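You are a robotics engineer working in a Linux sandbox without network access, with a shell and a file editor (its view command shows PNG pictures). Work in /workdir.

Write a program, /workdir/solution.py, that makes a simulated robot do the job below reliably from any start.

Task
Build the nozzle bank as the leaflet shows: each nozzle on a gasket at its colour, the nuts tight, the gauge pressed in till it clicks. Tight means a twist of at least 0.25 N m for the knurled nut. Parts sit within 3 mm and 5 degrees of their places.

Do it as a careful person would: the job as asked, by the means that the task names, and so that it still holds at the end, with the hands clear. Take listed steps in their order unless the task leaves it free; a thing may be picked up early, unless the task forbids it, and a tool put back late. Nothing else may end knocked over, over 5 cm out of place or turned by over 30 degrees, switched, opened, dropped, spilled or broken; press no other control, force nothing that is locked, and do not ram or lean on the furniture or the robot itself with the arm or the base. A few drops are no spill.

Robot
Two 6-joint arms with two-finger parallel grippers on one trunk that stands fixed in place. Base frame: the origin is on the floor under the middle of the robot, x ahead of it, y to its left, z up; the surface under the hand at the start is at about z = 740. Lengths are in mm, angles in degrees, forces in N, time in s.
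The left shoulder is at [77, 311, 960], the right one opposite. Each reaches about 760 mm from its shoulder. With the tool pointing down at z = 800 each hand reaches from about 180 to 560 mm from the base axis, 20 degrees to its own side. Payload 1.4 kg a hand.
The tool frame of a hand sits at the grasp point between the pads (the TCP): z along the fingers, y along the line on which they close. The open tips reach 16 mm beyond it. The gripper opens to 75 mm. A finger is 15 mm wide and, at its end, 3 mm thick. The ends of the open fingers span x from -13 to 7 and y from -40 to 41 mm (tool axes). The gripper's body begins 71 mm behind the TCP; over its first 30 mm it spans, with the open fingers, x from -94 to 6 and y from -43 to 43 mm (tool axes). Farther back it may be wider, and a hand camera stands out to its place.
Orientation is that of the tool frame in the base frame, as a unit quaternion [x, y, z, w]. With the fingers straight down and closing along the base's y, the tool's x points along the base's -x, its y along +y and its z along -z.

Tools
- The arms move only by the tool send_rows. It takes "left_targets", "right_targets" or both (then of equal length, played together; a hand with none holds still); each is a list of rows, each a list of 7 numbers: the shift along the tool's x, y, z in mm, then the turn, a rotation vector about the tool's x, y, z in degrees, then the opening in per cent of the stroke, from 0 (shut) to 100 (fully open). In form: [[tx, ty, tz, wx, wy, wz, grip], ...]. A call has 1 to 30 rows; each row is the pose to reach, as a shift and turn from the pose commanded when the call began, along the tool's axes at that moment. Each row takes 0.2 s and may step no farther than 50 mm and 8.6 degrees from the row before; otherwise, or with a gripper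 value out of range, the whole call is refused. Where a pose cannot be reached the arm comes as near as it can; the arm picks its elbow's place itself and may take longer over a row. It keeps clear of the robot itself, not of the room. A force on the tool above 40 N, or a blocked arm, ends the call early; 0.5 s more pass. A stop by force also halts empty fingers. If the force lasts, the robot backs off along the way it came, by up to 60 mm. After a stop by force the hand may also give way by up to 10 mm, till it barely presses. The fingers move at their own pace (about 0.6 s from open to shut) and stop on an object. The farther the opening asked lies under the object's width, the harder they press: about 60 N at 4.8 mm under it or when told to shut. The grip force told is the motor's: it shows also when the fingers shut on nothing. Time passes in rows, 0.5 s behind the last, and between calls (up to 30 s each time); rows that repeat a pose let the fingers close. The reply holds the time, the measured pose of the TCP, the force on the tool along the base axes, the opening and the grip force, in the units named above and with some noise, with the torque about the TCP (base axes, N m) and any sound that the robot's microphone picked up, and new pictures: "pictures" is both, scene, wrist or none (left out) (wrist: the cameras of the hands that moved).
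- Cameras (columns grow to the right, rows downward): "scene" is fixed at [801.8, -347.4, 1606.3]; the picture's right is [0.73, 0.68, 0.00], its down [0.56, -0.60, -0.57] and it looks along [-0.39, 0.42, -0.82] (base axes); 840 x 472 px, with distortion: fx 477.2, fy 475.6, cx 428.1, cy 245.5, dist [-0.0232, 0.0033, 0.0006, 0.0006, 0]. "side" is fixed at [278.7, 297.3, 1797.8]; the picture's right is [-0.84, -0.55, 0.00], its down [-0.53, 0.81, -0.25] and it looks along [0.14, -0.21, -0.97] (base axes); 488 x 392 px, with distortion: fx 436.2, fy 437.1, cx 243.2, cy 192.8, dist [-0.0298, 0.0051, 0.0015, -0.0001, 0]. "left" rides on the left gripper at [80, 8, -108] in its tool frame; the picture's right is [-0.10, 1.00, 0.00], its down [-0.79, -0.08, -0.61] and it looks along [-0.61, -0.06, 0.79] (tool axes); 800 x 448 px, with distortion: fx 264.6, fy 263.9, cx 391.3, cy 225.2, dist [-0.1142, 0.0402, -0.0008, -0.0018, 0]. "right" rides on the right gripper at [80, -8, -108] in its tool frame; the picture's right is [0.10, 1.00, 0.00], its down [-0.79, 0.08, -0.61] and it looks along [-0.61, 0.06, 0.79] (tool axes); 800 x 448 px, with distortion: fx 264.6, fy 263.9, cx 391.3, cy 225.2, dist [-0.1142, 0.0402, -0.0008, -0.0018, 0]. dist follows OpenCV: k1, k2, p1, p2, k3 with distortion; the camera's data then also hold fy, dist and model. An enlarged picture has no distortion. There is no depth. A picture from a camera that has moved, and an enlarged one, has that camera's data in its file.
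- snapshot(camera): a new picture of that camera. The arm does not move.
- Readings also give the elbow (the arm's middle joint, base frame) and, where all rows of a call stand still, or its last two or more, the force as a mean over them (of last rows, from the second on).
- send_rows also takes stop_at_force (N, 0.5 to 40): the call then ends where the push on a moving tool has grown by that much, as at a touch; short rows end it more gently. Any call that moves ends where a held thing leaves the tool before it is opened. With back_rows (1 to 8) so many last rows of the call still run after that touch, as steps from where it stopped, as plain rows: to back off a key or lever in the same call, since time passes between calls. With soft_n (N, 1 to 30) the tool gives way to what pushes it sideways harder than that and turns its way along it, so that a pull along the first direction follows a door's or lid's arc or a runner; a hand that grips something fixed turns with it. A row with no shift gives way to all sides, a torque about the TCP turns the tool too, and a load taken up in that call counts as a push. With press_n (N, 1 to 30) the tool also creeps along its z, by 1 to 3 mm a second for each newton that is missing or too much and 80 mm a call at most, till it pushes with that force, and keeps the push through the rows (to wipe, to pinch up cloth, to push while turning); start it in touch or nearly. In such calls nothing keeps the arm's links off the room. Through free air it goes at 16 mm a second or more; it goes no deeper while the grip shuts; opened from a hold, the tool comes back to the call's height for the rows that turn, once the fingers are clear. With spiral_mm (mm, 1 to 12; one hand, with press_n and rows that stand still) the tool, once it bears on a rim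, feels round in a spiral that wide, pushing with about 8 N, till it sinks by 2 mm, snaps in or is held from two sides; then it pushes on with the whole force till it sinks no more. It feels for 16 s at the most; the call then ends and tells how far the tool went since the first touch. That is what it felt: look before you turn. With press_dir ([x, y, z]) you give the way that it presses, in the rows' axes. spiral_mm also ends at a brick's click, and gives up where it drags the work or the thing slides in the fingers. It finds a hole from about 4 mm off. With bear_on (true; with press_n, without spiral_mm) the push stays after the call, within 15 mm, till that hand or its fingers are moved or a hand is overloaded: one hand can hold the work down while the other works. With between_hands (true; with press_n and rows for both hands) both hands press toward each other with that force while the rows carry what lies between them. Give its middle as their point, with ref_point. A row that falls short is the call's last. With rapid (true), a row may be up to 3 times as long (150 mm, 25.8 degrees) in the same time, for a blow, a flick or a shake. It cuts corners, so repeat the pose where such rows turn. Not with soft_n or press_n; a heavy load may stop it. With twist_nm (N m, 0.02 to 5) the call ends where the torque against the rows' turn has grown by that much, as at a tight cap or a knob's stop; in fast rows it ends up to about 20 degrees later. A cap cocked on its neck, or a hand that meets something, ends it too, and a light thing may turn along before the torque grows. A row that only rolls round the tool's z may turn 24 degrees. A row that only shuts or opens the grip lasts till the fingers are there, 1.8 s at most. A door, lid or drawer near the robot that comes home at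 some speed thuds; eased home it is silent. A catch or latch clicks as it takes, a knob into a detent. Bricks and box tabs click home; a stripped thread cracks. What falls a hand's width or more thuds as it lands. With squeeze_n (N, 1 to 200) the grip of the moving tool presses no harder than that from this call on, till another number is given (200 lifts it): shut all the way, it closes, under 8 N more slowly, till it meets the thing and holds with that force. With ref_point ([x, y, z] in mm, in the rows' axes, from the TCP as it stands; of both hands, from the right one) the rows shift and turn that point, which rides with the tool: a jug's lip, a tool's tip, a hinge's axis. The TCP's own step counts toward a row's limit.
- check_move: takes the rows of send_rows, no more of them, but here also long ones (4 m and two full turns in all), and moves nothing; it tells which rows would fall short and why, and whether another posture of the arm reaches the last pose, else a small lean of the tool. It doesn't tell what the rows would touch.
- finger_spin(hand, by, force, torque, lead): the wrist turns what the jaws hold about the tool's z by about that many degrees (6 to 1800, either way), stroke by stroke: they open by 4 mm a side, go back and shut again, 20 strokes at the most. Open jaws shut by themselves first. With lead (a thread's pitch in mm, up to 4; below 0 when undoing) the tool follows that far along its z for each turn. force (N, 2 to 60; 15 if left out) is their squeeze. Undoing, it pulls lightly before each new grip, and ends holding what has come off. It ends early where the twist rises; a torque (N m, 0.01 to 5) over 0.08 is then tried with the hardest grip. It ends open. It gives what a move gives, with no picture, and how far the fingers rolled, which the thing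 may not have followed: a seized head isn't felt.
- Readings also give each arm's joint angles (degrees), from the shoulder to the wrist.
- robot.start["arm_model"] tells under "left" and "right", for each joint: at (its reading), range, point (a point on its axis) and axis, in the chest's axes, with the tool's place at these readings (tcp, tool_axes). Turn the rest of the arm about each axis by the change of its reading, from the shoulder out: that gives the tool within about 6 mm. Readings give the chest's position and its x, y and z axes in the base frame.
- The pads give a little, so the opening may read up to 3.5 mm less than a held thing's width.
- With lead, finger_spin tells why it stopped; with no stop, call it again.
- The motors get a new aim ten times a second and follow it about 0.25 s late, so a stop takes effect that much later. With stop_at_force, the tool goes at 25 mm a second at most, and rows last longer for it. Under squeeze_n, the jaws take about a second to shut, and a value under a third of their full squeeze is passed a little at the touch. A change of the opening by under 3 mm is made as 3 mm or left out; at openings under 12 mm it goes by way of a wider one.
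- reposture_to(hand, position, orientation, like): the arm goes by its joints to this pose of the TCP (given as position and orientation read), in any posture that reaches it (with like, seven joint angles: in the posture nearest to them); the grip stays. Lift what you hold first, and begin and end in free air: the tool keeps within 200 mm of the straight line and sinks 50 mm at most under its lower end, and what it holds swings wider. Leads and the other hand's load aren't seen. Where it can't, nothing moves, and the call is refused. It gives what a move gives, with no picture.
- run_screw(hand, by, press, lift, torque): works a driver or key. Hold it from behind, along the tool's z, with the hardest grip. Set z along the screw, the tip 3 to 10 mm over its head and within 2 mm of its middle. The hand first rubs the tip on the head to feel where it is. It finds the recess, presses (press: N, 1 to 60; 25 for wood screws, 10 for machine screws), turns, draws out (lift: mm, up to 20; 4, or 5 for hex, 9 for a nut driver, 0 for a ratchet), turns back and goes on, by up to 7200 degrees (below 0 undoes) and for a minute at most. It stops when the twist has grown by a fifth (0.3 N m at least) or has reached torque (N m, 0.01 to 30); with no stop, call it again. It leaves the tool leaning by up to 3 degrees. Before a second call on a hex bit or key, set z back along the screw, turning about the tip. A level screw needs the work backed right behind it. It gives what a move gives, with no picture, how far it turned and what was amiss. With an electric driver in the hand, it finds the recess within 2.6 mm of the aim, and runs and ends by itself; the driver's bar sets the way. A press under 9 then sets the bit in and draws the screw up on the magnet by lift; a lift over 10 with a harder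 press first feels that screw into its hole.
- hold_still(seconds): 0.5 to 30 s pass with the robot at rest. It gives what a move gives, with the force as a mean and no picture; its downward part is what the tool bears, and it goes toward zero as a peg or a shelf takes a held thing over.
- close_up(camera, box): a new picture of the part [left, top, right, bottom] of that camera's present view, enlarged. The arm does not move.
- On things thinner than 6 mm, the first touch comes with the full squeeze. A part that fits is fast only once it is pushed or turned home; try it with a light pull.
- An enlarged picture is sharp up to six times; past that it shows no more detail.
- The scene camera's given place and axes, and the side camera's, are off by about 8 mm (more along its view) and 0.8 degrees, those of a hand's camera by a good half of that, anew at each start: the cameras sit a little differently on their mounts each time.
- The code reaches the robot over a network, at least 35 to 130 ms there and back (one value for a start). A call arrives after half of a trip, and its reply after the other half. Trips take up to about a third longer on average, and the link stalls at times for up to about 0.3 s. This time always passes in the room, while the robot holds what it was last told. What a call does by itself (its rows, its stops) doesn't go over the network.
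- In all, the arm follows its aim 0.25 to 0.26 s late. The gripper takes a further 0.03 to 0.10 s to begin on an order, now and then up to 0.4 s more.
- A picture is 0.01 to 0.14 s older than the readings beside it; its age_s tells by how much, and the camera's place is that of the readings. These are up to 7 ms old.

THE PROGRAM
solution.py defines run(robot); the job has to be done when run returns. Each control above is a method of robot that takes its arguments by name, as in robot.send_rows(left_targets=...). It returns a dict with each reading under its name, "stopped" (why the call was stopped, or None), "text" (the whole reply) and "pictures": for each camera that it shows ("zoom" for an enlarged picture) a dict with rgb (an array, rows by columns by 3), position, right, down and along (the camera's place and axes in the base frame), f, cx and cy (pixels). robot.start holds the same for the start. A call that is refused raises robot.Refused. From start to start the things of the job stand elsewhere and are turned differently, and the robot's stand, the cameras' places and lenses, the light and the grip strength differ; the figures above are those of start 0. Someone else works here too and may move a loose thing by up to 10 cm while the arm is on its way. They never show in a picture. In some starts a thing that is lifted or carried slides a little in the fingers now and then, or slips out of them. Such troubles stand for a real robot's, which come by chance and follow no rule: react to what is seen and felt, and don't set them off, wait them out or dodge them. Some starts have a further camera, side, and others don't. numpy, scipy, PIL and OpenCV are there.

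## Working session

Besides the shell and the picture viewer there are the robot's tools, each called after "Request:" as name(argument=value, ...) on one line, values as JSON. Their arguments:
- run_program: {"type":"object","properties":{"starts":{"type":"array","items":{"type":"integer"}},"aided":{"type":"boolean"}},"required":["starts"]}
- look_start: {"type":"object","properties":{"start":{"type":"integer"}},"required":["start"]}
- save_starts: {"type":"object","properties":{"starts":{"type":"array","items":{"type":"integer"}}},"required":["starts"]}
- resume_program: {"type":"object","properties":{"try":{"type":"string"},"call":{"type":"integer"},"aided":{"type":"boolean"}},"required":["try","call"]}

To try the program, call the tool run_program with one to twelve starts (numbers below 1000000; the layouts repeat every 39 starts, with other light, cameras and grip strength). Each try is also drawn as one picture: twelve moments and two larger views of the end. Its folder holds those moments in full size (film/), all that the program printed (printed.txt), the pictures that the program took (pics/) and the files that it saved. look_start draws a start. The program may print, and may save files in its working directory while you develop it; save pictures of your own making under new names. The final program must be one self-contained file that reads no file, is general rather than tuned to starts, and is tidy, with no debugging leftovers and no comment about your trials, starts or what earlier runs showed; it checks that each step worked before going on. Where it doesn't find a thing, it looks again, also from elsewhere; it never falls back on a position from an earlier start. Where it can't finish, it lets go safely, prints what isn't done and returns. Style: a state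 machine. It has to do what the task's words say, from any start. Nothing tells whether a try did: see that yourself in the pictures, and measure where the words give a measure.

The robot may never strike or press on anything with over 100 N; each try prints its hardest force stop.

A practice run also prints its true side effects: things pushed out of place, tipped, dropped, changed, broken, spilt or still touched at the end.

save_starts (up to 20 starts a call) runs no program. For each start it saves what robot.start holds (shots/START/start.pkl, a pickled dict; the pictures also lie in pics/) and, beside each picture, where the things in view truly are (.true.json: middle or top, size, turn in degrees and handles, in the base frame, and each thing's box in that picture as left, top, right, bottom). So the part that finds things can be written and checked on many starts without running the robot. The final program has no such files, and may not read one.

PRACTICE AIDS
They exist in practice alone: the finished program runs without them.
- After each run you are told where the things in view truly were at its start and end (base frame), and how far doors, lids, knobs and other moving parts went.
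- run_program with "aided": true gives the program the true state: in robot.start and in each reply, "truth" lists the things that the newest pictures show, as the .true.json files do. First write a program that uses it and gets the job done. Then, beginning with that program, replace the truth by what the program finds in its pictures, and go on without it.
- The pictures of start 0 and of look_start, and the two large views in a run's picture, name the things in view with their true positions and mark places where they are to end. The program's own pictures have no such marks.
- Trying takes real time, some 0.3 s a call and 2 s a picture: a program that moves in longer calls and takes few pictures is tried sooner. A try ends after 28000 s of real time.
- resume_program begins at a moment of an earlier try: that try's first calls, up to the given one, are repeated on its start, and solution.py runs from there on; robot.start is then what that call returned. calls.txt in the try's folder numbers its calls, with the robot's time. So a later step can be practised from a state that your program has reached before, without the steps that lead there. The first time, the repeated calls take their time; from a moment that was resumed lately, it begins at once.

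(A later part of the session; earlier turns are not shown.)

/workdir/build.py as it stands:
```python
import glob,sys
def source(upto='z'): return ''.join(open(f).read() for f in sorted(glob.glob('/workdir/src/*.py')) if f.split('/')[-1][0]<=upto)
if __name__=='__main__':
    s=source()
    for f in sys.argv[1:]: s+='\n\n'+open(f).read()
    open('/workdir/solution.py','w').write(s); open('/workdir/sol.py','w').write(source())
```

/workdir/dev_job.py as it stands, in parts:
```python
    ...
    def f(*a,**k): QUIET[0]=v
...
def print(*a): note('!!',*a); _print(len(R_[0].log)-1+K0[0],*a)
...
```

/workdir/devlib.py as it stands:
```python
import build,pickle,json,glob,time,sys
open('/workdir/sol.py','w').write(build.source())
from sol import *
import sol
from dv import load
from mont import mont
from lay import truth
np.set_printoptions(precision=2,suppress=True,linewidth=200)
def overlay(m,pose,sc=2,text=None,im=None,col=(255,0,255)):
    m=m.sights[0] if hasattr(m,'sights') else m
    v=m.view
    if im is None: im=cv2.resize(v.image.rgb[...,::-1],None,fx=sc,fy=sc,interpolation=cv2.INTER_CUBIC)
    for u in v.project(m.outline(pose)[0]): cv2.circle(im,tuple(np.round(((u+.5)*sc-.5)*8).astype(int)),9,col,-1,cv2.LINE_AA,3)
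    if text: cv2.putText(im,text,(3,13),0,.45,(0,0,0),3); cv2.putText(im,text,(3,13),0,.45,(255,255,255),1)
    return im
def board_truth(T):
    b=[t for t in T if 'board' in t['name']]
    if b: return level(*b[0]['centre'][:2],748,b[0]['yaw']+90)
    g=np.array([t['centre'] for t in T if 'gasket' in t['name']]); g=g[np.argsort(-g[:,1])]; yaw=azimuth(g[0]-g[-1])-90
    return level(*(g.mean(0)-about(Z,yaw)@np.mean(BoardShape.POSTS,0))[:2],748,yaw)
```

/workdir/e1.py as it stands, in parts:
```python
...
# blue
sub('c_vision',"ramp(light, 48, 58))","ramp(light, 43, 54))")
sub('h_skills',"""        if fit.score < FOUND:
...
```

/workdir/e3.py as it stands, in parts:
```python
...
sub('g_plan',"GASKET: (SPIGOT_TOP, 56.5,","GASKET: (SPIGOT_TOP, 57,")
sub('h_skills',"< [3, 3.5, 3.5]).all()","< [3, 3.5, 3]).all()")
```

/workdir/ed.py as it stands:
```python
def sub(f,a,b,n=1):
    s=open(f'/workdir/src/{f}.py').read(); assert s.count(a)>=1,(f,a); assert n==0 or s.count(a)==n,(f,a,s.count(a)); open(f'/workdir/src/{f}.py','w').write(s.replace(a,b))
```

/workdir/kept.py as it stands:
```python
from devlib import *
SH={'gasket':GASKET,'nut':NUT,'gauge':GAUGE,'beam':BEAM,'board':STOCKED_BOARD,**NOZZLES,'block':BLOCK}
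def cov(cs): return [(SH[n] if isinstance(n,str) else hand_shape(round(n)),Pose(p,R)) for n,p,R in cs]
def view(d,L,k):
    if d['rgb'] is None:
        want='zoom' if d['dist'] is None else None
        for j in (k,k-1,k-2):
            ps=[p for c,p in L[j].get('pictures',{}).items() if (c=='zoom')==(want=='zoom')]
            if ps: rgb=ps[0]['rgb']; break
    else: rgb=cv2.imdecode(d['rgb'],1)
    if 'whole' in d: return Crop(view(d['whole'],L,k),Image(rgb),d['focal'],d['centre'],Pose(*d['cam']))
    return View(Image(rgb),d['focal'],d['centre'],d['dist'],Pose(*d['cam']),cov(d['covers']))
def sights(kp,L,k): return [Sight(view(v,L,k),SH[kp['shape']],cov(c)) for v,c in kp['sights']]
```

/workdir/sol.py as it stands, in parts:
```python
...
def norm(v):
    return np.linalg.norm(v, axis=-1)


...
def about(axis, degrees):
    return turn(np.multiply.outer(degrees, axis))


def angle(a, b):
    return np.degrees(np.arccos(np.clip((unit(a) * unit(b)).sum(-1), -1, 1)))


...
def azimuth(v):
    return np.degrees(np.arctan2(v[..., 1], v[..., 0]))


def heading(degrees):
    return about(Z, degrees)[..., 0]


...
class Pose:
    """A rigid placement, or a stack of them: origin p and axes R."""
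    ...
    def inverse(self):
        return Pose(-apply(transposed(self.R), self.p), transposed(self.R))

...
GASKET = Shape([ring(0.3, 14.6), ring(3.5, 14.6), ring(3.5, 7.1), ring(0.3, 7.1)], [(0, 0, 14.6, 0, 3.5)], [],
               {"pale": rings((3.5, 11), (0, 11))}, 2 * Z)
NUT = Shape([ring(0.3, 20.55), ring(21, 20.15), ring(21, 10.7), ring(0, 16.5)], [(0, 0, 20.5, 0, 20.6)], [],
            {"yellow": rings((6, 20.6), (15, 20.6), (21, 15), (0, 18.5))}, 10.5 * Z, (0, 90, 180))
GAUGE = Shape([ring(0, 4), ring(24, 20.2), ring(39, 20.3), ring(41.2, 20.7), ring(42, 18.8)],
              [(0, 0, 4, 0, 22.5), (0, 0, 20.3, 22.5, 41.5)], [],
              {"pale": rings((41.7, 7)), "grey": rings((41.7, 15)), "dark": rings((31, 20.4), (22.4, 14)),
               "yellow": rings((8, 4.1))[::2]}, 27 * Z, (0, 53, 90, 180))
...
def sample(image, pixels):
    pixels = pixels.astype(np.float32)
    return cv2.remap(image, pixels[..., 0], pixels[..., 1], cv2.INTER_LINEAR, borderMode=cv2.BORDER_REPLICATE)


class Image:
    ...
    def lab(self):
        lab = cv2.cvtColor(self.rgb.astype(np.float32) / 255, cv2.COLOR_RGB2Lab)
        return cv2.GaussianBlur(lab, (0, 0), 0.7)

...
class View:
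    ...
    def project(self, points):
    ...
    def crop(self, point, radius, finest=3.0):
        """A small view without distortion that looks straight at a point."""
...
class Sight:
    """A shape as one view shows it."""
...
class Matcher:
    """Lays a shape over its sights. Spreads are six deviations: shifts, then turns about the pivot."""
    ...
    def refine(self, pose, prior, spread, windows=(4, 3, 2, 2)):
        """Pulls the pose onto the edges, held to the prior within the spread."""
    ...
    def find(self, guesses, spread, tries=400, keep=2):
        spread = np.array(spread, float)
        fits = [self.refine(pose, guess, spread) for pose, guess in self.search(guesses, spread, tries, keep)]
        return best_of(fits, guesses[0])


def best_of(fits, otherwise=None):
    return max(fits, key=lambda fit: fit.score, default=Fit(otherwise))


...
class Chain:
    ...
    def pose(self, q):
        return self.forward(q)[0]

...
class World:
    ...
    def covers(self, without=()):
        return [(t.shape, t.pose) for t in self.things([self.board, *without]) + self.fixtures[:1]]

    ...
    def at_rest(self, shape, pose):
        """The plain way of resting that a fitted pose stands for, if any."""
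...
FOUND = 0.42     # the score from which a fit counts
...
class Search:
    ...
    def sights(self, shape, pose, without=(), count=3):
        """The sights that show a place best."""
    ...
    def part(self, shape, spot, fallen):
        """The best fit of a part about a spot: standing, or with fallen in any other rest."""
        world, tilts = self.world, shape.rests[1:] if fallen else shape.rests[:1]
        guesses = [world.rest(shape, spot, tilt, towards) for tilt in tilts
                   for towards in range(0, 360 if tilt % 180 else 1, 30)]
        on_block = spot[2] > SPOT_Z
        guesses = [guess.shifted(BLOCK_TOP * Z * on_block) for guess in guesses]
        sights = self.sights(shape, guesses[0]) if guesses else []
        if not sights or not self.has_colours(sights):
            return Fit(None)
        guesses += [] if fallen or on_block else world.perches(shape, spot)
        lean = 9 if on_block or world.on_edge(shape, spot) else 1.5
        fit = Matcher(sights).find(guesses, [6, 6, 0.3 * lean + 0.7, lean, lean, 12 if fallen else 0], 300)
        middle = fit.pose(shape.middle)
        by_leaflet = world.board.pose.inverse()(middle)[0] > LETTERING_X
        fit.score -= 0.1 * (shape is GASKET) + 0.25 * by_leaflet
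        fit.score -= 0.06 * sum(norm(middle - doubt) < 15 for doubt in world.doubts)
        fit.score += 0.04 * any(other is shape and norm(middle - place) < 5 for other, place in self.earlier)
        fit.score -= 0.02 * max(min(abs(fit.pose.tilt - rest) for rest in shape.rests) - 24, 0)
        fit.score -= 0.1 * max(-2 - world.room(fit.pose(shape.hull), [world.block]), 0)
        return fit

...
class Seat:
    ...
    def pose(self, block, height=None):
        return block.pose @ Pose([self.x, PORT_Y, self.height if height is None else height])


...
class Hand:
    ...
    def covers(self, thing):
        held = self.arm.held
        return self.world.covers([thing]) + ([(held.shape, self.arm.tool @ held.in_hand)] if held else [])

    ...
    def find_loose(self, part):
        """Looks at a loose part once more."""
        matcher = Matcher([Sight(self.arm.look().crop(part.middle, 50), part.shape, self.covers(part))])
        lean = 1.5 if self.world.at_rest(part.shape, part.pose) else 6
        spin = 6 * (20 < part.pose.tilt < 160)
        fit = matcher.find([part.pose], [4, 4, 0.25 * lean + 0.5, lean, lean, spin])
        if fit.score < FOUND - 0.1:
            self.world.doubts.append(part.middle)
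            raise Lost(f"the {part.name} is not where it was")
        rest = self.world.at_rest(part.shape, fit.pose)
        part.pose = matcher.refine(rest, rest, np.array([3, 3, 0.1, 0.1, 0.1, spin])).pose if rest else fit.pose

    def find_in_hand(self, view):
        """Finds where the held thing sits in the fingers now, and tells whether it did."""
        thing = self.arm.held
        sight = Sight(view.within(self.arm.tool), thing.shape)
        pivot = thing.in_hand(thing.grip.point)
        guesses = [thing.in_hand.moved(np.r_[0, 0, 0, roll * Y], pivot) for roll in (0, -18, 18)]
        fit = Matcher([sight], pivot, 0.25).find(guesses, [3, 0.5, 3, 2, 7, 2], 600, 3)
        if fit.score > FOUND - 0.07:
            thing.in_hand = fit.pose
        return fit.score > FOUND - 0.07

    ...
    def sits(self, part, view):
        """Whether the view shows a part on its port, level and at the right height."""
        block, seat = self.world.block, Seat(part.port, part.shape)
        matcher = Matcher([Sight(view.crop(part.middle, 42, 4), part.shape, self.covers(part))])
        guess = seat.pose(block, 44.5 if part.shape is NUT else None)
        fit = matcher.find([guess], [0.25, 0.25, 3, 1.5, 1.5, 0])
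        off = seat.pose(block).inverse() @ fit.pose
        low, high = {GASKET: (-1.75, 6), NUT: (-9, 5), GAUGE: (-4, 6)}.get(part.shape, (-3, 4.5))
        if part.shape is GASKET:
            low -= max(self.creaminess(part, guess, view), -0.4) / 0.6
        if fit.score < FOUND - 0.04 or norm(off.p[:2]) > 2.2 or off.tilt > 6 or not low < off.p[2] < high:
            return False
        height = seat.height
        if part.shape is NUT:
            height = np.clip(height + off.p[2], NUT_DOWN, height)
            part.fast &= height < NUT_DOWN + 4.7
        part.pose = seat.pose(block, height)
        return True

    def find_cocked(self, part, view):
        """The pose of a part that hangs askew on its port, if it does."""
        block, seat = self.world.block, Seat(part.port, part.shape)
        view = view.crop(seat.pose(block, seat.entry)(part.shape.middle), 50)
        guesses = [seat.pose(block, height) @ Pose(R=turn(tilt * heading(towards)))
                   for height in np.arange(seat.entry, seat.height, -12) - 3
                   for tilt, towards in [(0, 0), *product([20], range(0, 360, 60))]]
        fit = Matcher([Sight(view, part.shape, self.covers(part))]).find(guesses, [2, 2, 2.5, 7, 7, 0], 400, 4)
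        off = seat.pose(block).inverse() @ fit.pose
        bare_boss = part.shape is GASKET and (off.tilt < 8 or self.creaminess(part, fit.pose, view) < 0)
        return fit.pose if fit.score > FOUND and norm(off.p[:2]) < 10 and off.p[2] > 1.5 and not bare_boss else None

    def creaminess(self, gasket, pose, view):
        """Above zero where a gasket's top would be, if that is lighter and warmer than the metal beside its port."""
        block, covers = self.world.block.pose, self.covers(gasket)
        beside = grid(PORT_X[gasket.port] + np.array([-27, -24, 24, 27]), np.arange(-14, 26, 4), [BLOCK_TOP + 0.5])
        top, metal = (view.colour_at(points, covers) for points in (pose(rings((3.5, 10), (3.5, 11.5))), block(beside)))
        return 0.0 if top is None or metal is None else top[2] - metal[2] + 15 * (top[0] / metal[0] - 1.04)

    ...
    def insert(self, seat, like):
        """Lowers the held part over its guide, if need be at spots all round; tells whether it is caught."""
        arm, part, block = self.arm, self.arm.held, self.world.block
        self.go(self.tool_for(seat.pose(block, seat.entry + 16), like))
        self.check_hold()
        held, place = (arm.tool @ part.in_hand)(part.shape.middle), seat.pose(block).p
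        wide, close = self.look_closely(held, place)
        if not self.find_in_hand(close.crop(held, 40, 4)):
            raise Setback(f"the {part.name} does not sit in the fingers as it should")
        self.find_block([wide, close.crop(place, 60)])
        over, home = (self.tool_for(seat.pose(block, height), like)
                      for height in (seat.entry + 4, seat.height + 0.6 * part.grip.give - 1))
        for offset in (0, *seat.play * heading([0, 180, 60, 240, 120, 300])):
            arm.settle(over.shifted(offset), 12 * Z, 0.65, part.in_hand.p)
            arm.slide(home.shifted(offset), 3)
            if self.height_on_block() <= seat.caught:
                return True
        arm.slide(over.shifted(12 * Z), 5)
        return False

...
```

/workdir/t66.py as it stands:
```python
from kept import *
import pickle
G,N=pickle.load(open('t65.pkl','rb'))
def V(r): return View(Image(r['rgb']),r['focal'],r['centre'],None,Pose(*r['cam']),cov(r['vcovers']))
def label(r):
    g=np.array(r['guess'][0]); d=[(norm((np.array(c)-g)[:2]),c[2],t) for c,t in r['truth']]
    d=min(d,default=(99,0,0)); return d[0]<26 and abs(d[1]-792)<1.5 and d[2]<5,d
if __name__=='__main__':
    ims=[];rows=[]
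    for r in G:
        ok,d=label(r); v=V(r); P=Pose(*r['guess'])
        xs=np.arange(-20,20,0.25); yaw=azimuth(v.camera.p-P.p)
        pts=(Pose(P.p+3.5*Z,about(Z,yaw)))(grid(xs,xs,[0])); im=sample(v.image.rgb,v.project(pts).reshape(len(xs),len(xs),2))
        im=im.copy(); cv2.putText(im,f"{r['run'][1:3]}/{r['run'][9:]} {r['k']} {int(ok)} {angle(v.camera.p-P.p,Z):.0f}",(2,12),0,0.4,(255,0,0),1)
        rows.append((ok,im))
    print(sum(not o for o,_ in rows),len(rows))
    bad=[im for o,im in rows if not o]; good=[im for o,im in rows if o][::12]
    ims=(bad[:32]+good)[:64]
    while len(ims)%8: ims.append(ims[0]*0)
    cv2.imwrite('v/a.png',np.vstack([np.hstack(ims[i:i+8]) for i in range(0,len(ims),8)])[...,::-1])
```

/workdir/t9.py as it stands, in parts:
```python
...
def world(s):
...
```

View /workdir/v/a.png

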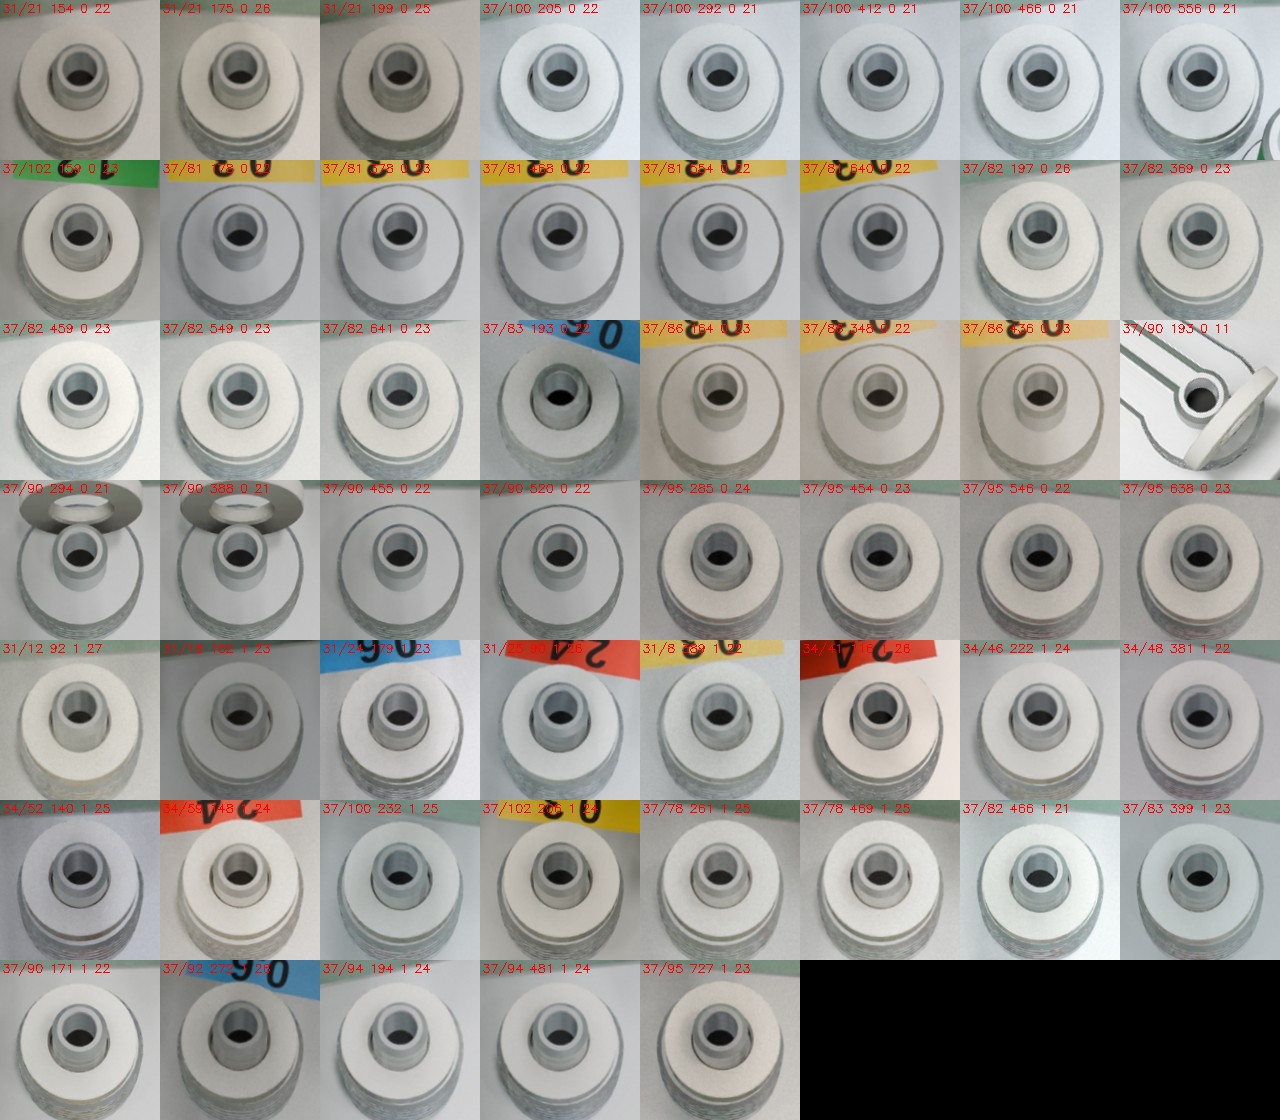

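```bash
cd /workdir && cat > t67.py <<'E'
from t66 import *
NEG={'037_start81':(178,378,468,554,640),'037_start86':(164,348,436),'037_start90':(193,294,388,455,520)}
def dips(view,pose,bearings,radii):
    toward=azimuth(view.camera.p-pose.p)
    pts=pose.p+3.5*Z+heading(toward+np.array(bearings))[:,None]*np.array(radii)[:,None]
    L=sample(view.image.lab[...,0],view.project(pts))
    closed=cv2.morphologyEx(L,cv2.MORPH_CLOSE,np.ones((1,11)))
    return (1-L/closed).max(1)
rows=[]
for r in G:
    v=V(r); P=Pose(*r['guess']); neg=r['k'] in NEG.get(r['run'],())
    if r['run']=='037_start83' and r['k']>800 or r['score']<0.3: continue
    far=np.median(dips(v,P,range(140,221,8),np.arange(11,17.5,0.25)))
    slit=max(dips(v,P,s*np.arange(60,101,8),np.arange(4.5,10,0.25)).mean() for s in(-1,1))
    sl2=np.sort(dips(v,P,np.arange(-100,101,8),np.arange(5,10,0.25)))[-8:].mean()
    rows.append((neg,far,slit,sl2,r['run'],r['k'],r['score']))
for r in rows:
    if r[0]: print('NEG %.3f %.3f %.3f'%r[1:4],r[4:])
pos=np.array([r[1:4] for r in rows if not r[0]]); np.set_printoptions(precision=3)
print(np.percentile(pos,[0,1,5,50,95,99,100],axis=0))
for r in sorted((r for r in rows if not r[0]),key=lambda r:r[2]-r[1])[:8]: print('%.3f %.3f %.3f'%r[1:4],r[4:])
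E
python3 t67.py
```

```text
NEG 0.249 0.140 0.142 ('037_start81', 178, np.float64(0.44404030749153534))
NEG 0.255 0.205 0.173 ('037_start81', 378, np.float64(0.5023896790778705))
NEG 0.233 0.162 0.160 ('037_start81', 468, np.float64(0.43461020321417965))
NEG 0.246 0.162 0.169 ('037_start81', 554, np.float64(0.46517735014667266))
NEG 0.251 0.197 0.186 ('037_start81', 640, np.float64(0.4868191062696182))
NEG 0.210 0.133 0.128 ('037_start86', 164, np.float64(0.4456482106407021))
NEG 0.187 0.148 0.147 ('037_start86', 348, np.float64(0.5038352155923146))
NEG 0.173 0.128 0.127 ('037_start86', 436, np.float64(0.4468809151101334))
NEG 0.340 0.379 0.359 ('037_start90', 193, np.float64(0.532600098931587))
NEG 0.353 0.169 0.183 ('037_start90', 294, np.float64(0.446928073028209))
NEG 0.356 0.169 0.200 ('037_start90', 388, np.float64(0.40299732015192713))
NEG 0.257 0.173 0.198 ('037_start90', 455, np.float64(0.4990168793082633))
NEG 0.301 0.173 0.202 ('037_start90', 520, np.float64(0.5102982598333472))
[[0.008 0.199 0.215]
 [0.008 0.214 0.248]
 [0.009 0.24  0.261]
 [0.019 0.333 0.348]
 [0.121 0.442 0.447]
 [0.202 0.492 0.48 ]
 [0.233 0.62  0.591]]
0.120 0.230 0.271 ('034_start50', 173, np.float64(0.6366718945648179))
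0.172 0.286 0.330 ('031_start24', 179, np.float64(0.46547405647860957))
0.220 0.358 0.368 ('034_start59', 148, np.float64(0.655998692075701))
0.146 0.289 0.335 ('031_start24', 248, np.float64(0.48219646897581103))
0.233 0.380 0.334 ('037_start86', 186, np.float64(0.5226361051532108))
0.063 0.221 0.250 ('034_start54', 148, np.float64(0.6208605709696204))
0.093 0.257 0.267 ('037_start86', 351, np.float64(0.50981799860371))
0.072 0.238 0.280 ('037_start86', 246, np.float64(0.648966952281799))
```

```bash
cd /workdir && cat > t68.py <<'E'
from t66 import *
NEG={'037_start81':(178,378,468,554,640),'037_start86':(164,348,436),'037_start90':(193,294,388,455,520)}
def dips(view,pose,bearings,radii,w):
    toward=azimuth(view.camera.p-pose.p)
    pts=pose.p+3.5*Z+heading(toward+np.array(bearings))[:,None]*np.array(radii)[:,None]
    L=sample(view.image.lab[...,0],view.project(pts))
    closed=cv2.morphologyEx(L,cv2.MORPH_CLOSE,np.ones((1,w)))
    return (1-L/closed).max(1)
D=[(r['k'] in NEG.get(r['run'],()),V(r),Pose(*r['guess'])) for r in G if not(r['run']=='037_start83' and r['k']>800 or r['score']<0.3)]
neg=np.array([d[0] for d in D]); np.set_printoptions(precision=2)
def rep(n,f):
    x=np.array([f(v,P) for _,v,P in D]); print(n,'neg',np.sort(x[neg]),'pos',np.percentile(x[~neg],[0,1,5,50,95,99,100])); return x
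for w in(7,11):
  for pc in(25,50):
    rep(f'far w{w} p{pc}',lambda v,P:np.percentile(dips(v,P,range(140,221,8),np.arange(11,16.3,0.25),w),pc))
for w in(5,7,11):
  for a,b in((40,81),(60,101),(0,81)):
    rep(f'slit w{w} {a}-{b}',lambda v,P:max(dips(v,P,s*np.arange(a,b,8),np.arange(5,10,0.25),w).mean() for s in(-1,1)))
E
python3 t68.py
```

```text
far w7 p25 neg [0.02 0.11 0.15 0.15 0.15 0.16 0.17 0.18 0.18 0.19 0.2  0.24 0.29] pos [0.   0.   0.   0.01 0.02 0.04 0.06]
far w7 p50 neg [0.1  0.14 0.16 0.16 0.17 0.2  0.2  0.22 0.23 0.23 0.23 0.25 0.3 ] pos [0.   0.   0.01 0.01 0.05 0.11 0.15]
far w11 p25 neg [0.03 0.13 0.15 0.15 0.17 0.17 0.17 0.18 0.19 0.19 0.21 0.24 0.29] pos [0.   0.01 0.01 0.01 0.07 0.15 0.29]
far w11 p50 neg [0.1  0.17 0.18 0.2  0.21 0.21 0.21 0.23 0.23 0.23 0.24 0.26 0.3 ] pos [0.01 0.01 0.01 0.02 0.15 0.23 0.37]
slit w5 40-81 neg [0.04 0.04 0.05 0.05 0.05 0.06 0.07 0.08 0.08 0.08 0.08 0.08 0.14] pos [0.1  0.12 0.14 0.21 0.29 0.35 0.36]
slit w5 60-101 neg [0.04 0.04 0.05 0.05 0.05 0.05 0.05 0.06 0.06 0.06 0.09 0.1  0.15] pos [0.16 0.17 0.2  0.28 0.38 0.44 0.51]
slit w5 0-81 neg [0.03 0.03 0.03 0.03 0.04 0.04 0.05 0.05 0.05 0.06 0.06 0.06 0.11] pos [0.07 0.09 0.1  0.16 0.24 0.26 0.29]
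slit w7 40-81 neg [0.06 0.07 0.07 0.07 0.08 0.08 0.09 0.1  0.11 0.11 0.11 0.12 0.17] pos [0.11 0.13 0.15 0.22 0.3  0.35 0.4 ]
slit w7 60-101 neg [0.07 0.08 0.09 0.09 0.1  0.1  0.1  0.1  0.11 0.11 0.13 0.14 0.24] pos [0.16 0.19 0.22 0.31 0.41 0.47 0.57]
slit w7 0-81 neg [0.04 0.04 0.04 0.05 0.05 0.05 0.05 0.06 0.07 0.07 0.08 0.08 0.16] pos [0.09 0.09 0.12 0.17 0.25 0.27 0.29]
slit w11 40-81 neg [0.08 0.09 0.09 0.1  0.1  0.1  0.11 0.12 0.15 0.15 0.16 0.17 0.19] pos [0.11 0.13 0.16 0.23 0.32 0.35 0.47]
slit w11 60-101 neg [0.12 0.12 0.13 0.14 0.14 0.14 0.15 0.16 0.17 0.17 0.18 0.18 0.28] pos [0.19 0.21 0.24 0.33 0.44 0.49 0.62]
slit w11 0-81 neg [0.05 0.05 0.06 0.06 0.06 0.07 0.07 0.08 0.1  0.1  0.1  0.11 0.22] pos [0.09 0.11 0.12 0.18 0.25 0.27 0.31]
```

```bash
cd /workdir && cat >> t68.py <<'E'
print()
for w in(5,7): rep(f'diff {w}',lambda v,P:max(dips(v,P,s*np.arange(60,101,8),np.arange(5,10,0.25),w).mean() for s in(-1,1))-np.percentile(dips(v,P,range(140,221,8),np.arange(11,16.3,0.25),w),25))
E
python3 t68.py | tail -2
cat > t69.py <<'E'
from t66 import *
import collections
rows=[]
for r in N:
    P=Pose(*r['pose']); v=V(r); m=P(NUT.middle)
    inhand=abs(m[2])<100
    if inhand:
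        if not r['truth']: continue
        c,t=max(r['truth'],key=lambda x:x[0][2])
        if c[2]<815: continue
    else:
        c,t=min(r['truth'],key=lambda x:norm(np.array(x[0])-m),default=([0]*3,0))
        if norm(np.array(c)-m)>30: continue
    s=Sight(v,NUT,cov(r['covers'])); M=Matcher([s],None,0.25)
    F=P@Pose([0,0,21],about(X,180)); sp=np.array([1,1,1,2,2,2.])
    a,b=M.refine(P,P,sp,(2,2)).score,M.refine(F,F,sp,(2,2)).score
    rows.append((inhand,t,round(P.tilt),round(a-b,3),r['run'],r['k'],round(angle(v.camera.p-m,P.axis))))
for h in(False,True):
    x=[r for r in rows if r[0]==h]; print(h,np.percentile([r[3] for r in x if r[1]<45],[0,1,5,50,100]).round(3).tolist())
    for r in sorted(x,key=lambda r:r[3])[:22]: print(r)
    print([r[1:4] for r in x if r[1]>=45])
E
python3 t69.py
```

```text
diff 5 neg [-0.19 -0.16 -0.11 -0.1  -0.09 -0.08 -0.08 -0.07 -0.07 -0.06 -0.05 -0.05  0.14] pos [0.15 0.16 0.19 0.27 0.37 0.44 0.49]
diff 7 neg [-0.18 -0.13 -0.12 -0.09 -0.08 -0.08 -0.08 -0.06 -0.05 -0.05 -0.04 -0.    0.22] pos [0.15 0.19 0.21 0.3  0.41 0.46 0.54]
False [0.045, 0.047, 0.06, 0.133, 0.292]
(np.False_, 180, 3, np.float64(-0.174), '037_start100', 1161, 21)
(np.False_, 166, 18, np.float64(-0.137), '037_start92', 723, 28)
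(np.False_, 180, 2, np.float64(-0.135), '037_start100', 988, 19)
(np.False_, 166, 12, np.float64(-0.127), '037_start92', 778, 38)
(np.False_, 180, 3, np.float64(-0.123), '037_start100', 1157, 19)
(np.False_, 180, 3, np.float64(-0.11), '037_start100', 1057, 22)
(np.False_, 180, 3, np.float64(-0.103), '037_start100', 992, 21)
(np.False_, 180, 2, np.float64(-0.096), '037_start100', 886, 21)
(np.False_, 180, 3, np.float64(-0.095), '037_start100', 1272, 30)
(np.False_, 180, 1, np.float64(-0.089), '037_start100', 884, 69)
(np.False_, 180, 2, np.float64(-0.089), '037_start86', 727, 31)
(np.False_, 180, 2, np.float64(-0.084), '037_start86', 731, 24)
(np.False_, 180, 3, np.float64(-0.081), '037_start86', 886, 23)
(np.False_, 90, 91, np.float64(-0.069), '037_start100', 869, 83)
(np.False_, 180, 2, np.float64(-0.051), '037_start86', 622, 24)
(np.False_, 180, 2, np.float64(-0.046), '037_start83', 664, 24)
(np.False_, 180, 2, np.float64(-0.002), '037_start86', 828, 17)
(np.False_, 180, 1, np.float64(0.006), '037_start92', 875, 28)
(np.False_, 180, 1, np.float64(0.031), '037_start92', 819, 41)
(np.False_, 180, 6, np.float64(0.037), '037_start83', 715, 43)
(np.False_, 0, 2, np.float64(0.045), '034_start50', 309, 47)
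(np.False_, 0, 4, np.float64(0.047), '034_start54', 358, 24)
[(90, 91, np.float64(-0.069)), (180, 1, np.float64(-0.089)), (180, 2, np.float64(-0.096)), (180, 2, np.float64(-0.135)), (180, 3, np.float64(-0.103)), (180, 3, np.float64(-0.11)), (180, 3, np.float64(-0.123)), (180, 3, np.float64(-0.174)), (180, 3, np.float64(-0.095)), (180, 2, np.float64(-0.046)), (180, 6, np.float64(0.037)), (180, 2, np.float64(-0.051)), (180, 2, np.float64(-0.089)), (180, 2, np.float64(-0.084)), (180, 2, np.float64(-0.002)), (180, 3, np.float64(-0.081)), (180, 20, np.float64(0.141)), (166, 19, np.float64(0.102)), (166, 18, np.float64(-0.137)), (166, 12, np.float64(-0.127)), (180, 1, np.float64(0.031)), (180, 3, np.float64(0.053)), (180, 1, np.float64(0.006))]
True [0.122, 0.138, 0.152, 0.188, 0.314]
(np.True_, 179, 175, np.float64(-0.026), '037_start86', 776, 30)
(np.True_, 179, 178, np.float64(-0.019), '037_start86', 742, 32)
(np.True_, 179, 179, np.float64(-0.015), '037_start100', 1174, 28)
(np.True_, 180, 178, np.float64(-0.005), '037_start83', 672, 32)
(np.True_, 179, 179, np.float64(0.025), '037_start100', 1067, 30)
(np.True_, 179, 179, np.float64(0.03), '037_start86', 896, 34)
(np.True_, 179, 180, np.float64(0.035), '037_start86', 1013, 33)
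(np.True_, 176, 166, np.float64(0.035), '037_start92', 789, 49)
(np.True_, 180, 179, np.float64(0.043), '037_start100', 894, 30)
(np.True_, 179, 179, np.float64(0.053), '037_start100', 1106, 31)
(np.True_, 179, 179, np.float64(0.056), '037_start100', 932, 31)
(np.True_, 178, 180, np.float64(0.065), '037_start86', 675, 35)
(np.True_, 176, 177, np.float64(0.072), '037_start100', 1222, 33)
(np.True_, 177, 178, np.float64(0.077), '037_start92', 833, 36)
(np.True_, 175, 175, np.float64(0.081), '037_start86', 951, 39)
(np.True_, 167, 168, np.float64(0.096), '037_start83', 698, 44)
(np.True_, 179, 179, np.float64(0.1), '037_start86', 631, 34)
(np.True_, 1, 178, np.float64(0.122), '037_start100', 661, 30)
(np.True_, 0, 179, np.float64(0.143), '031_start21', 333, 31)
(np.True_, 0, 178, np.float64(0.146), '031_start21', 351, 31)
(np.True_, 0, 179, np.float64(0.146), '037_start92', 634, 34)
(np.True_, 0, 179, np.float64(0.153), '031_start25', 331, 35)
[(180, 179, np.float64(0.043)), (179, 179, np.float64(0.056)), (179, 179, np.float64(0.025)), (179, 179, np.float64(0.053)), (179, 179, np.float64(-0.015)), (176, 177, np.float64(0.072)), (180, 178, np.float64(-0.005)), (167, 168, np.float64(0.096)), (179, 179, np.float64(0.1)), (178, 180, np.float64(0.065)), (179, 178, np.float64(-0.019)), (179, 175, np.float64(-0.026)), (179, 179, np.float64(0.03)), (175, 175, np.float64(0.081)), (179, 180, np.float64(0.035)), (176, 166, np.float64(0.035)), (177, 178, np.float64(0.077))]
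```

```bash
cd /workdir && cat > t70.py <<'E'
from t66 import *
def edge(view,pose,z,r):
    pts=pose(z*Z+(heading(np.arange(0,360,10))[:,None]*(r+np.arange(-1.6,1.7,0.4))[:,None]).reshape(-1,3)).reshape(36,-1,3)
    L=sample(view.image.lab,view.project(pts)); return np.median(norm(L[:,2:]-L[:,:-2]).max(1))
rows=[];ims=[]
for r in N:
    P=Pose(*r['pose']); v=V(r); m=P(NUT.middle)
    inhand=bool(abs(m[2])<100)
    if inhand:
        if not r['truth']: continue
        c,t=max(r['truth'],key=lambda x:x[0][2])
        if c[2]<815: continue
    else:
        c,t=min(r['truth'],key=lambda x:norm(np.array(x[0])-m),default=([0]*3,0))
        if norm(np.array(c)-m)>30: continue
    a=angle(v.camera.p-m,P.axis); z=21*(a<90)
    rows.append((inhand,t,round(P.tilt),round(float(np.log(edge(v,P,z,17)/edge(v,P,z,10.7))),2),r['run'],r['k'],round(a),round(float(r['score']),2)))
for h in(False,True):
    x=[r for r in rows if r[0]==h]; print(h,np.percentile([r[3] for r in x if r[1]<45],[0,50,95,99,100]).round(3).tolist(),len(x))
    for r in sorted((r for r in x if r[1]<45),key=lambda r:-r[3])[:4]: print(r)
    print([(r[3],r[6],r[7]) for r in sorted(x,key=lambda r:r[3]) if r[1]>=45])
E
python3 t70.py
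```

```text
False [-3.12, -2.075, -1.46, -1.144, -0.08] 127
(False, 0, 1, -0.08, '034_start52', 334, 8, 0.69)
(False, 0, 1, -1.14, '034_start57', 297, 53, 0.58)
(False, 0, 2, -1.26, '034_start59', 415, 60, 0.59)
(False, 0, 2, -1.36, '034_start59', 375, 52, 0.59)
[(-1.49, 5, 0.59), (0.36, 28, 0.64), (0.37, 83, 0.56), (0.59, 24, 0.7), (0.62, 41, 0.59), (0.85, 47, 0.53), (0.94, 17, 0.65), (1.01, 19, 0.57), (1.05, 19, 0.53), (1.37, 24, 0.63), (1.55, 22, 0.56), (1.61, 69, 0.57), (1.73, 21, 0.55), (1.78, 23, 0.62), (1.8, 21, 0.54), (1.88, 24, 0.62), (1.91, 24, 0.61), (1.97, 21, 0.55), (2.02, 30, 0.57), (2.02, 43, 0.51), (2.26, 38, 0.54), (2.4, 31, 0.6), (2.88, 28, 0.53)]
True [-3.59, -2.82, -2.228, -1.987, -1.94] 96
(True, 1, 143, -1.94, '034_start59', 424, 67, 0.69)
(True, 5, 173, -2.0, '034_start41', 341, 29, 0.62)
(True, 1, 162, -2.09, '034_start54', 325, 54, 0.66)
(True, 1, 178, -2.21, '034_start41', 312, 33, 0.54)
[(0.9, 34, 0.56), (1.28, 39, 0.56), (1.45, 30, 0.52), (1.61, 30, 0.52), (1.67, 33, 0.53), (1.78, 36, 0.55), (1.81, 31, 0.53), (1.85, 31, 0.5), (1.85, 49, 0.5), (1.86, 44, 0.59), (1.91, 35, 0.57), (1.91, 32, 0.49), (1.92, 28, 0.47), (1.94, 30, 0.51), (2.0, 34, 0.54), (2.23, 33, 0.49), (2.37, 32, 0.5)]
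```

```bash
cd /workdir && python3 - <<'E'
from ed import sub
sub('c_vision','''def best_of(fits, otherwise=None):''','''def radial_profiles(view, pose, bearings, radii):
    """Lab colours along rays from a pose's origin, in its x-y plane; bearing 0 is toward the camera."""
    rays = heading(azimuth(pose.inverse()(view.camera.p)) + bearings)[:, None] * radii[:, None]
    return sample(view.image.lab, view.project(pose(rays.reshape(-1, 3))).reshape(len(bearings), -1, 2))


def gasket_shows(view, pose):
    """Whether a gasket lies there: it leaves a dark slit beside the spigot, and hides the boss's dark far rim."""
    def dark_lines(bearings, radii):
        light = radial_profiles(view, pose @ Pose(3.5 * Z), bearings, radii)[..., 0].copy()
        return (1 - light / cv2.morphologyEx(light, cv2.MORPH_CLOSE, np.ones((1, 5))).clip(1)).max(1)

    slit = max(dark_lines(side * np.arange(60, 101, 8), np.arange(5, 10, 0.25)).mean() for side in (-1, 1))
    return slit - np.percentile(dark_lines(np.arange(140, 221, 8), np.arange(11, 16.3, 0.25)), 25) > 0.08


def nut_is_reversed(view, pose):
    """Whether a nut lies the other way round than in this pose, going by the width of the hole in its near end."""
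    slant = angle(view.camera.p - pose(NUT.middle), pose.axis)
    if not 18 < abs(slant - 90) < 78:
        return False
    end, edges = pose @ Pose(2 * NUT.middle * (slant < 90)), []
    for radius in (10.7, 17):
        colours = radial_profiles(view, end, np.arange(0, 360, 10), radius + np.arange(-1.6, 1.7, 0.4))
        edges.append(np.median(norm(colours[:, 2:] - colours[:, :-2]).max(1)))
    due, undue = edges if slant < 90 else edges[::-1]
    return undue > 1.3 * due


def righted(sight, pose):
    """A fitted pose, turned over where the outline was right but the part lies the other way round."""
    reverse = sight.shape is NUT and nut_is_reversed(sight.view, pose)
    return pose @ Pose(2 * NUT.middle, about(X, 180)) if reverse else pose


def best_of(fits, otherwise=None):''')
sub('f_search','''        middle = fit.pose(shape.middle)
        by_leaflet''','''        fit.pose = righted(sights[0], fit.pose)
        middle = fit.pose(shape.middle)
        by_leaflet''')
sub('h_skills','''        rest = self.world.at_rest(part.shape, fit.pose)
        part.pose = matcher''','''        fit.pose = righted(matcher.sights[0], fit.pose)
        rest = self.world.at_rest(part.shape, fit.pose)
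        part.pose = matcher''')
sub('h_skills','''            thing.in_hand = fit.pose
        return fit.score > FOUND - 0.07''','''            thing.in_hand = righted(sight, fit.pose)
        return fit.score > FOUND - 0.07''')
sub('h_skills','''        if not self.find_in_hand(close.crop(held, 40, 4)):''','''        if not self.find_in_hand(close.crop(held, 40, 4)) or (arm.tool @ part.in_hand).tilt > 90:''')
sub('h_skills','''        low, high = {GASKET: (-1.75, 6), NUT: (-9, 5), GAUGE: (-4, 6)}.get(part.shape, (-3, 4.5))
        if part.shape is GASKET:
            low -= max(self.creaminess(part, guess, view), -0.4) / 0.6
        if fit.score''','''        low, high = {GASKET: (-4, 6), NUT: (-9, 5), GAUGE: (-4, 6)}.get(part.shape, (-3, 4.5))
        if part.shape is GASKET and not (fit.shown > 0.78 and gasket_shows(matcher.sights[0].view, guess)):
            return False
        if fit.score''')
sub('h_skills','''        return fit.pose if fit.score > FOUND and norm(off.p[:2]) < 10 and off.p[2] > 1.5 and not bare_boss else None''',
'''        found = fit.score > FOUND and norm(off.p[:2]) < 10 and off.p[2] > 1.5 and not bare_boss
        return righted(sight, fit.pose) if found else None''')
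sub('h_skills','''        fit = Matcher([Sight(view, part.shape, self.covers(part))]).find(guesses, [2, 2, 2.5, 7, 7, 0], 400, 4)''',
'''        sight = Sight(view, part.shape, self.covers(part))
        fit = Matcher([sight]).find(guesses, [2, 2, 2.5, 7, 7, 0], 400, 4)''')
E
python3 build.py; cat t59.py; cat st.py; grep -h "fit gasket" runs/03[147]*/notes.txt -A1 | grep -B1 "sits gasket" | grep fit | awk '{print $5}' | sort | uniq -c | head
```

```text
from t9 import *
def drop(W,p,rng,tilt):
    obs=[t for t in W.things([p,W.board])]+[W.fixtures[2]]
    home=p.middle; seat=W.block.pose([rng.choice(list(PORT_X.values())),0,0])
    for _ in range(50):
        c=home+(seat-home)*rng.choice([0,rng.uniform(),1])+rng.normal(size=3)*35; tw=rng.uniform(0,360)
        room=lambda c:W.room(W.rest(p.shape,c,tilt,tw)(p.shape.hull),obs)
        if room(c)<0:
            ds=sorted([r*heading(a) for r in range(2,60,2) for a in range(0,360,30)],key=norm)
            c=next((c+d for d in ds if room(c+d)>=0),None)
            if c is None: continue
        if 60<tilt<120 and rng.random()<.6:
            d=heading(tw+rng.choice([-90,90]))
            for _ in range(int(rng.uniform(5,50))):
                if room(c+2*d)<0: break
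                c=c+2*d
        if W.on_edge(p.shape,c) and abs(W.board.pose.inverse()(c)[0]+150)<10: continue
        if W.board.pose.inverse()(c)[0]<-390: continue
        p.pose=W.rest(p.shape,c,tilt,tw); return room(c)
kind,N=sys.argv[1],int(sys.argv[2]); res=Counter()
for s in map(int,sys.argv[3:]):
    W,A=world(s); P=Planner(W,A); rng=np.random.default_rng(s); st,bl=P.stations()[0]; W.block.pose=st
    for p in bl: p.pose=None
    groups=dict(gasket=W.gaskets,nozzle=W.nozzles,nut=W.nuts,gauge=[W.gauge])
    for k,g in groups.items():
        if k==kind: break
        for p,port in zip(g,PORT_X): p.port=port; p.pose=Seat(port,p.shape).pose(W.block)
    for n in range(N):
        c=[(p,port) for p,port in zip(groups[kind],PORT_X if kind!='gauge' else ['gauge']) if p.pose is not None]
        if not c: break
        p,port=c[rng.integers(len(c))]; home=p.pose; tilt=rng.choice(dict(gasket=[0],nozzle=[97],nut=[0,90,90,180],gauge=[53,53,90,180])[kind]); r=drop(W,p,rng,tilt); seat=Seat(port,p.shape); at=p.middle; tw=azimuth(p.pose.axis); o=[]; t0=time.time()
        for k in range(5):
            t=P.next_transfer(p,seat); o.append(f'{t.grip.point[2]:.0f}{"R"*(t.grip.narrowest==15)}:{t.cost:.0f}' if t else 'FAIL')
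            if not t or t.seat: break
            p.grip=t.grip; stage(W,p,t)
        ok=bool(t and t.seat); res[ok]+=1; res['rough']+=any('R' in x for x in o); res['alt']+=any(x[:2] in('36','22','14') for x in o) and kind=='nozzle'
        if not ok:
            p.pose=W.rest(p.shape,at,tilt,tw)
            near=[(t.name,round(float(W.room(p.pose(p.shape.hull),[t])))) for t in W.things([p,W.board])+W.fixtures[:3]]
            print(s,p.name,tilt,'tw %.0f'%tw,at.round(),'brd',W.board.pose.inverse()(at)[:2].round(),'blk',W.block.pose.inverse()(at)[:2].round(),[x for x in near if x[1]<25],' '.join(o),'%.0fs'%(time.time()-t0),flush=True)
        p.pose=home
print(kind,res)
from devlib import *
class FR:
    def __init__(s,st): s.start=st
    class Refused(Exception): pass
def _un(v): return Pose(v[1],v[2]) if isinstance(v,tuple) and len(v)==3 and isinstance(v[0],str) else v
def state(run,k):
    st=pickle.load(open(sorted(glob.glob(f'runs/{run}*/state_{k}.pkl'))[0],'rb'))
    s0=pickle.load(open('shots/0/start.pkl','rb')); job=Job(FR({**s0,**st['start']}))
    for a,d in zip(job.arms,st['arms']):
        for f,v in d.items(): setattr(a,f,_un(v))
    job.set_up(_un(st['things'][0]['pose'])); w=job.world
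    for t,d in zip([w.board,w.block,w.fixtures[0],w.fixtures[-1],*w.parts],st['things']):
        for f,v in d.items(): setattr(t,f,_un(v))
    return job
def rundir(run): return sorted(glob.glob(f'runs/{run}*'))[0]
def views(job,L,a,b):
    out=[]
    for d in L[a:b+1]:
        if 'left_position' not in d: continue
        for arm in job.arms:
            arm.take(d)
            if arm.name in d['pictures']: arm.shot=Shot(d['pictures'][arm.name],arm.q,arm.play,arm.opening); out.append(arm.view_of(arm.shot))
    return out
      3 0.65
      1 0.71
      2 0.82
      1 0.83
      2 0.85
      1 0.86
      2 0.88
      3 0.89
     45 0.90
    212 0.92
```

```bash
cd /workdir && grep "fit gasket" runs/03[147]*/notes.txt -A1 | grep -B1 "sits gasket" | grep -E "fit gasket 0... 0.[67]"; python3 - <<'E'
from t66 import *
NEG={'037_start81':(178,378,468,554,640),'037_start86':(164,348,436),'037_start90':(193,294,388,455,520)}
import collections
print(collections.Counter((r['k'] in NEG.get(r['run'],()),bool(gasket_shows(V(r),Pose(*r['guess'])))) for r in G if r['score']>0.38))
c=collections.Counter()
for r in N:
    P=Pose(*r['pose']); v=V(r); m=P(NUT.middle); inhand=bool(abs(m[2])<100)
    if not r['truth']: continue
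    cc,t=max(r['truth'],key=lambda x:x[0][2]) if inhand else min(r['truth'],key=lambda x:norm(np.array(x[0])-m))
    if (cc[2]<815 if inhand else norm(np.array(cc)-m)>30): continue
    c[t>45,bool(nut_is_reversed(v,P))]+=1
print(c)
E
sed 's/nut=\[0,90,90,180\]/nut=[180]/' t59.py > t71.py; (timeout 200 python3 t71.py nut 6 0 1 2 & timeout 200 python3 t71.py nut 6 3 4 5; wait)
```

```text
runs/034_start40/notes.txt:311   fit gasket 0.66 0.65 [ 0.4  0.3 -1.7  0.2  0.7 -0. ]
runs/037_start102/notes.txt:76   fit gasket 0.58 0.65 [ 0.2 -0.4 -1.6  0.4 -0.1  0. ]
runs/037_start81/notes.txt:87   fit gasket 0.68 0.65 [ 0.4 -0.1 -1.7 -0.1  0.7 -0. ]
runs/037_start90/notes.txt:193   fit gasket 0.53 0.71 [ 0.6 -0.4  0.6  1.   0.7  0. ]
Counter({(False, True): 269, (True, False): 12, (True, True): 1})
Counter({(False, False): 183, (True, True): 38, (True, False): 2})
0 nut 180 tw -51 [ 196. -162.  750.] brd [-372. -217.] blk [180. -42.] [('block', 0)] FAIL 1s
0 nut 180 tw 152 [288.  70. 750.] brd [-280.   15.] blk [-68. -53.] [('block', 0)] FAIL 2s
3 nut 180 tw -65 [214.  68. 750.] brd [-304.   13.] blk [-30.  94.] [] FAIL 2s
3 nut 180 tw 99 [254.  30. 750.] brd [-264.  -25.] blk [-68.  54.] [('block', 1)] FAIL 2s
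5 nut 180 tw -179 [246.  -5. 750.] brd [-325.  -25.] blk [-37. -54.] [('block', 2)] FAIL 1s
nut Counter({True: 15, 'rough': 3, False: 3, 'alt': 0})
```

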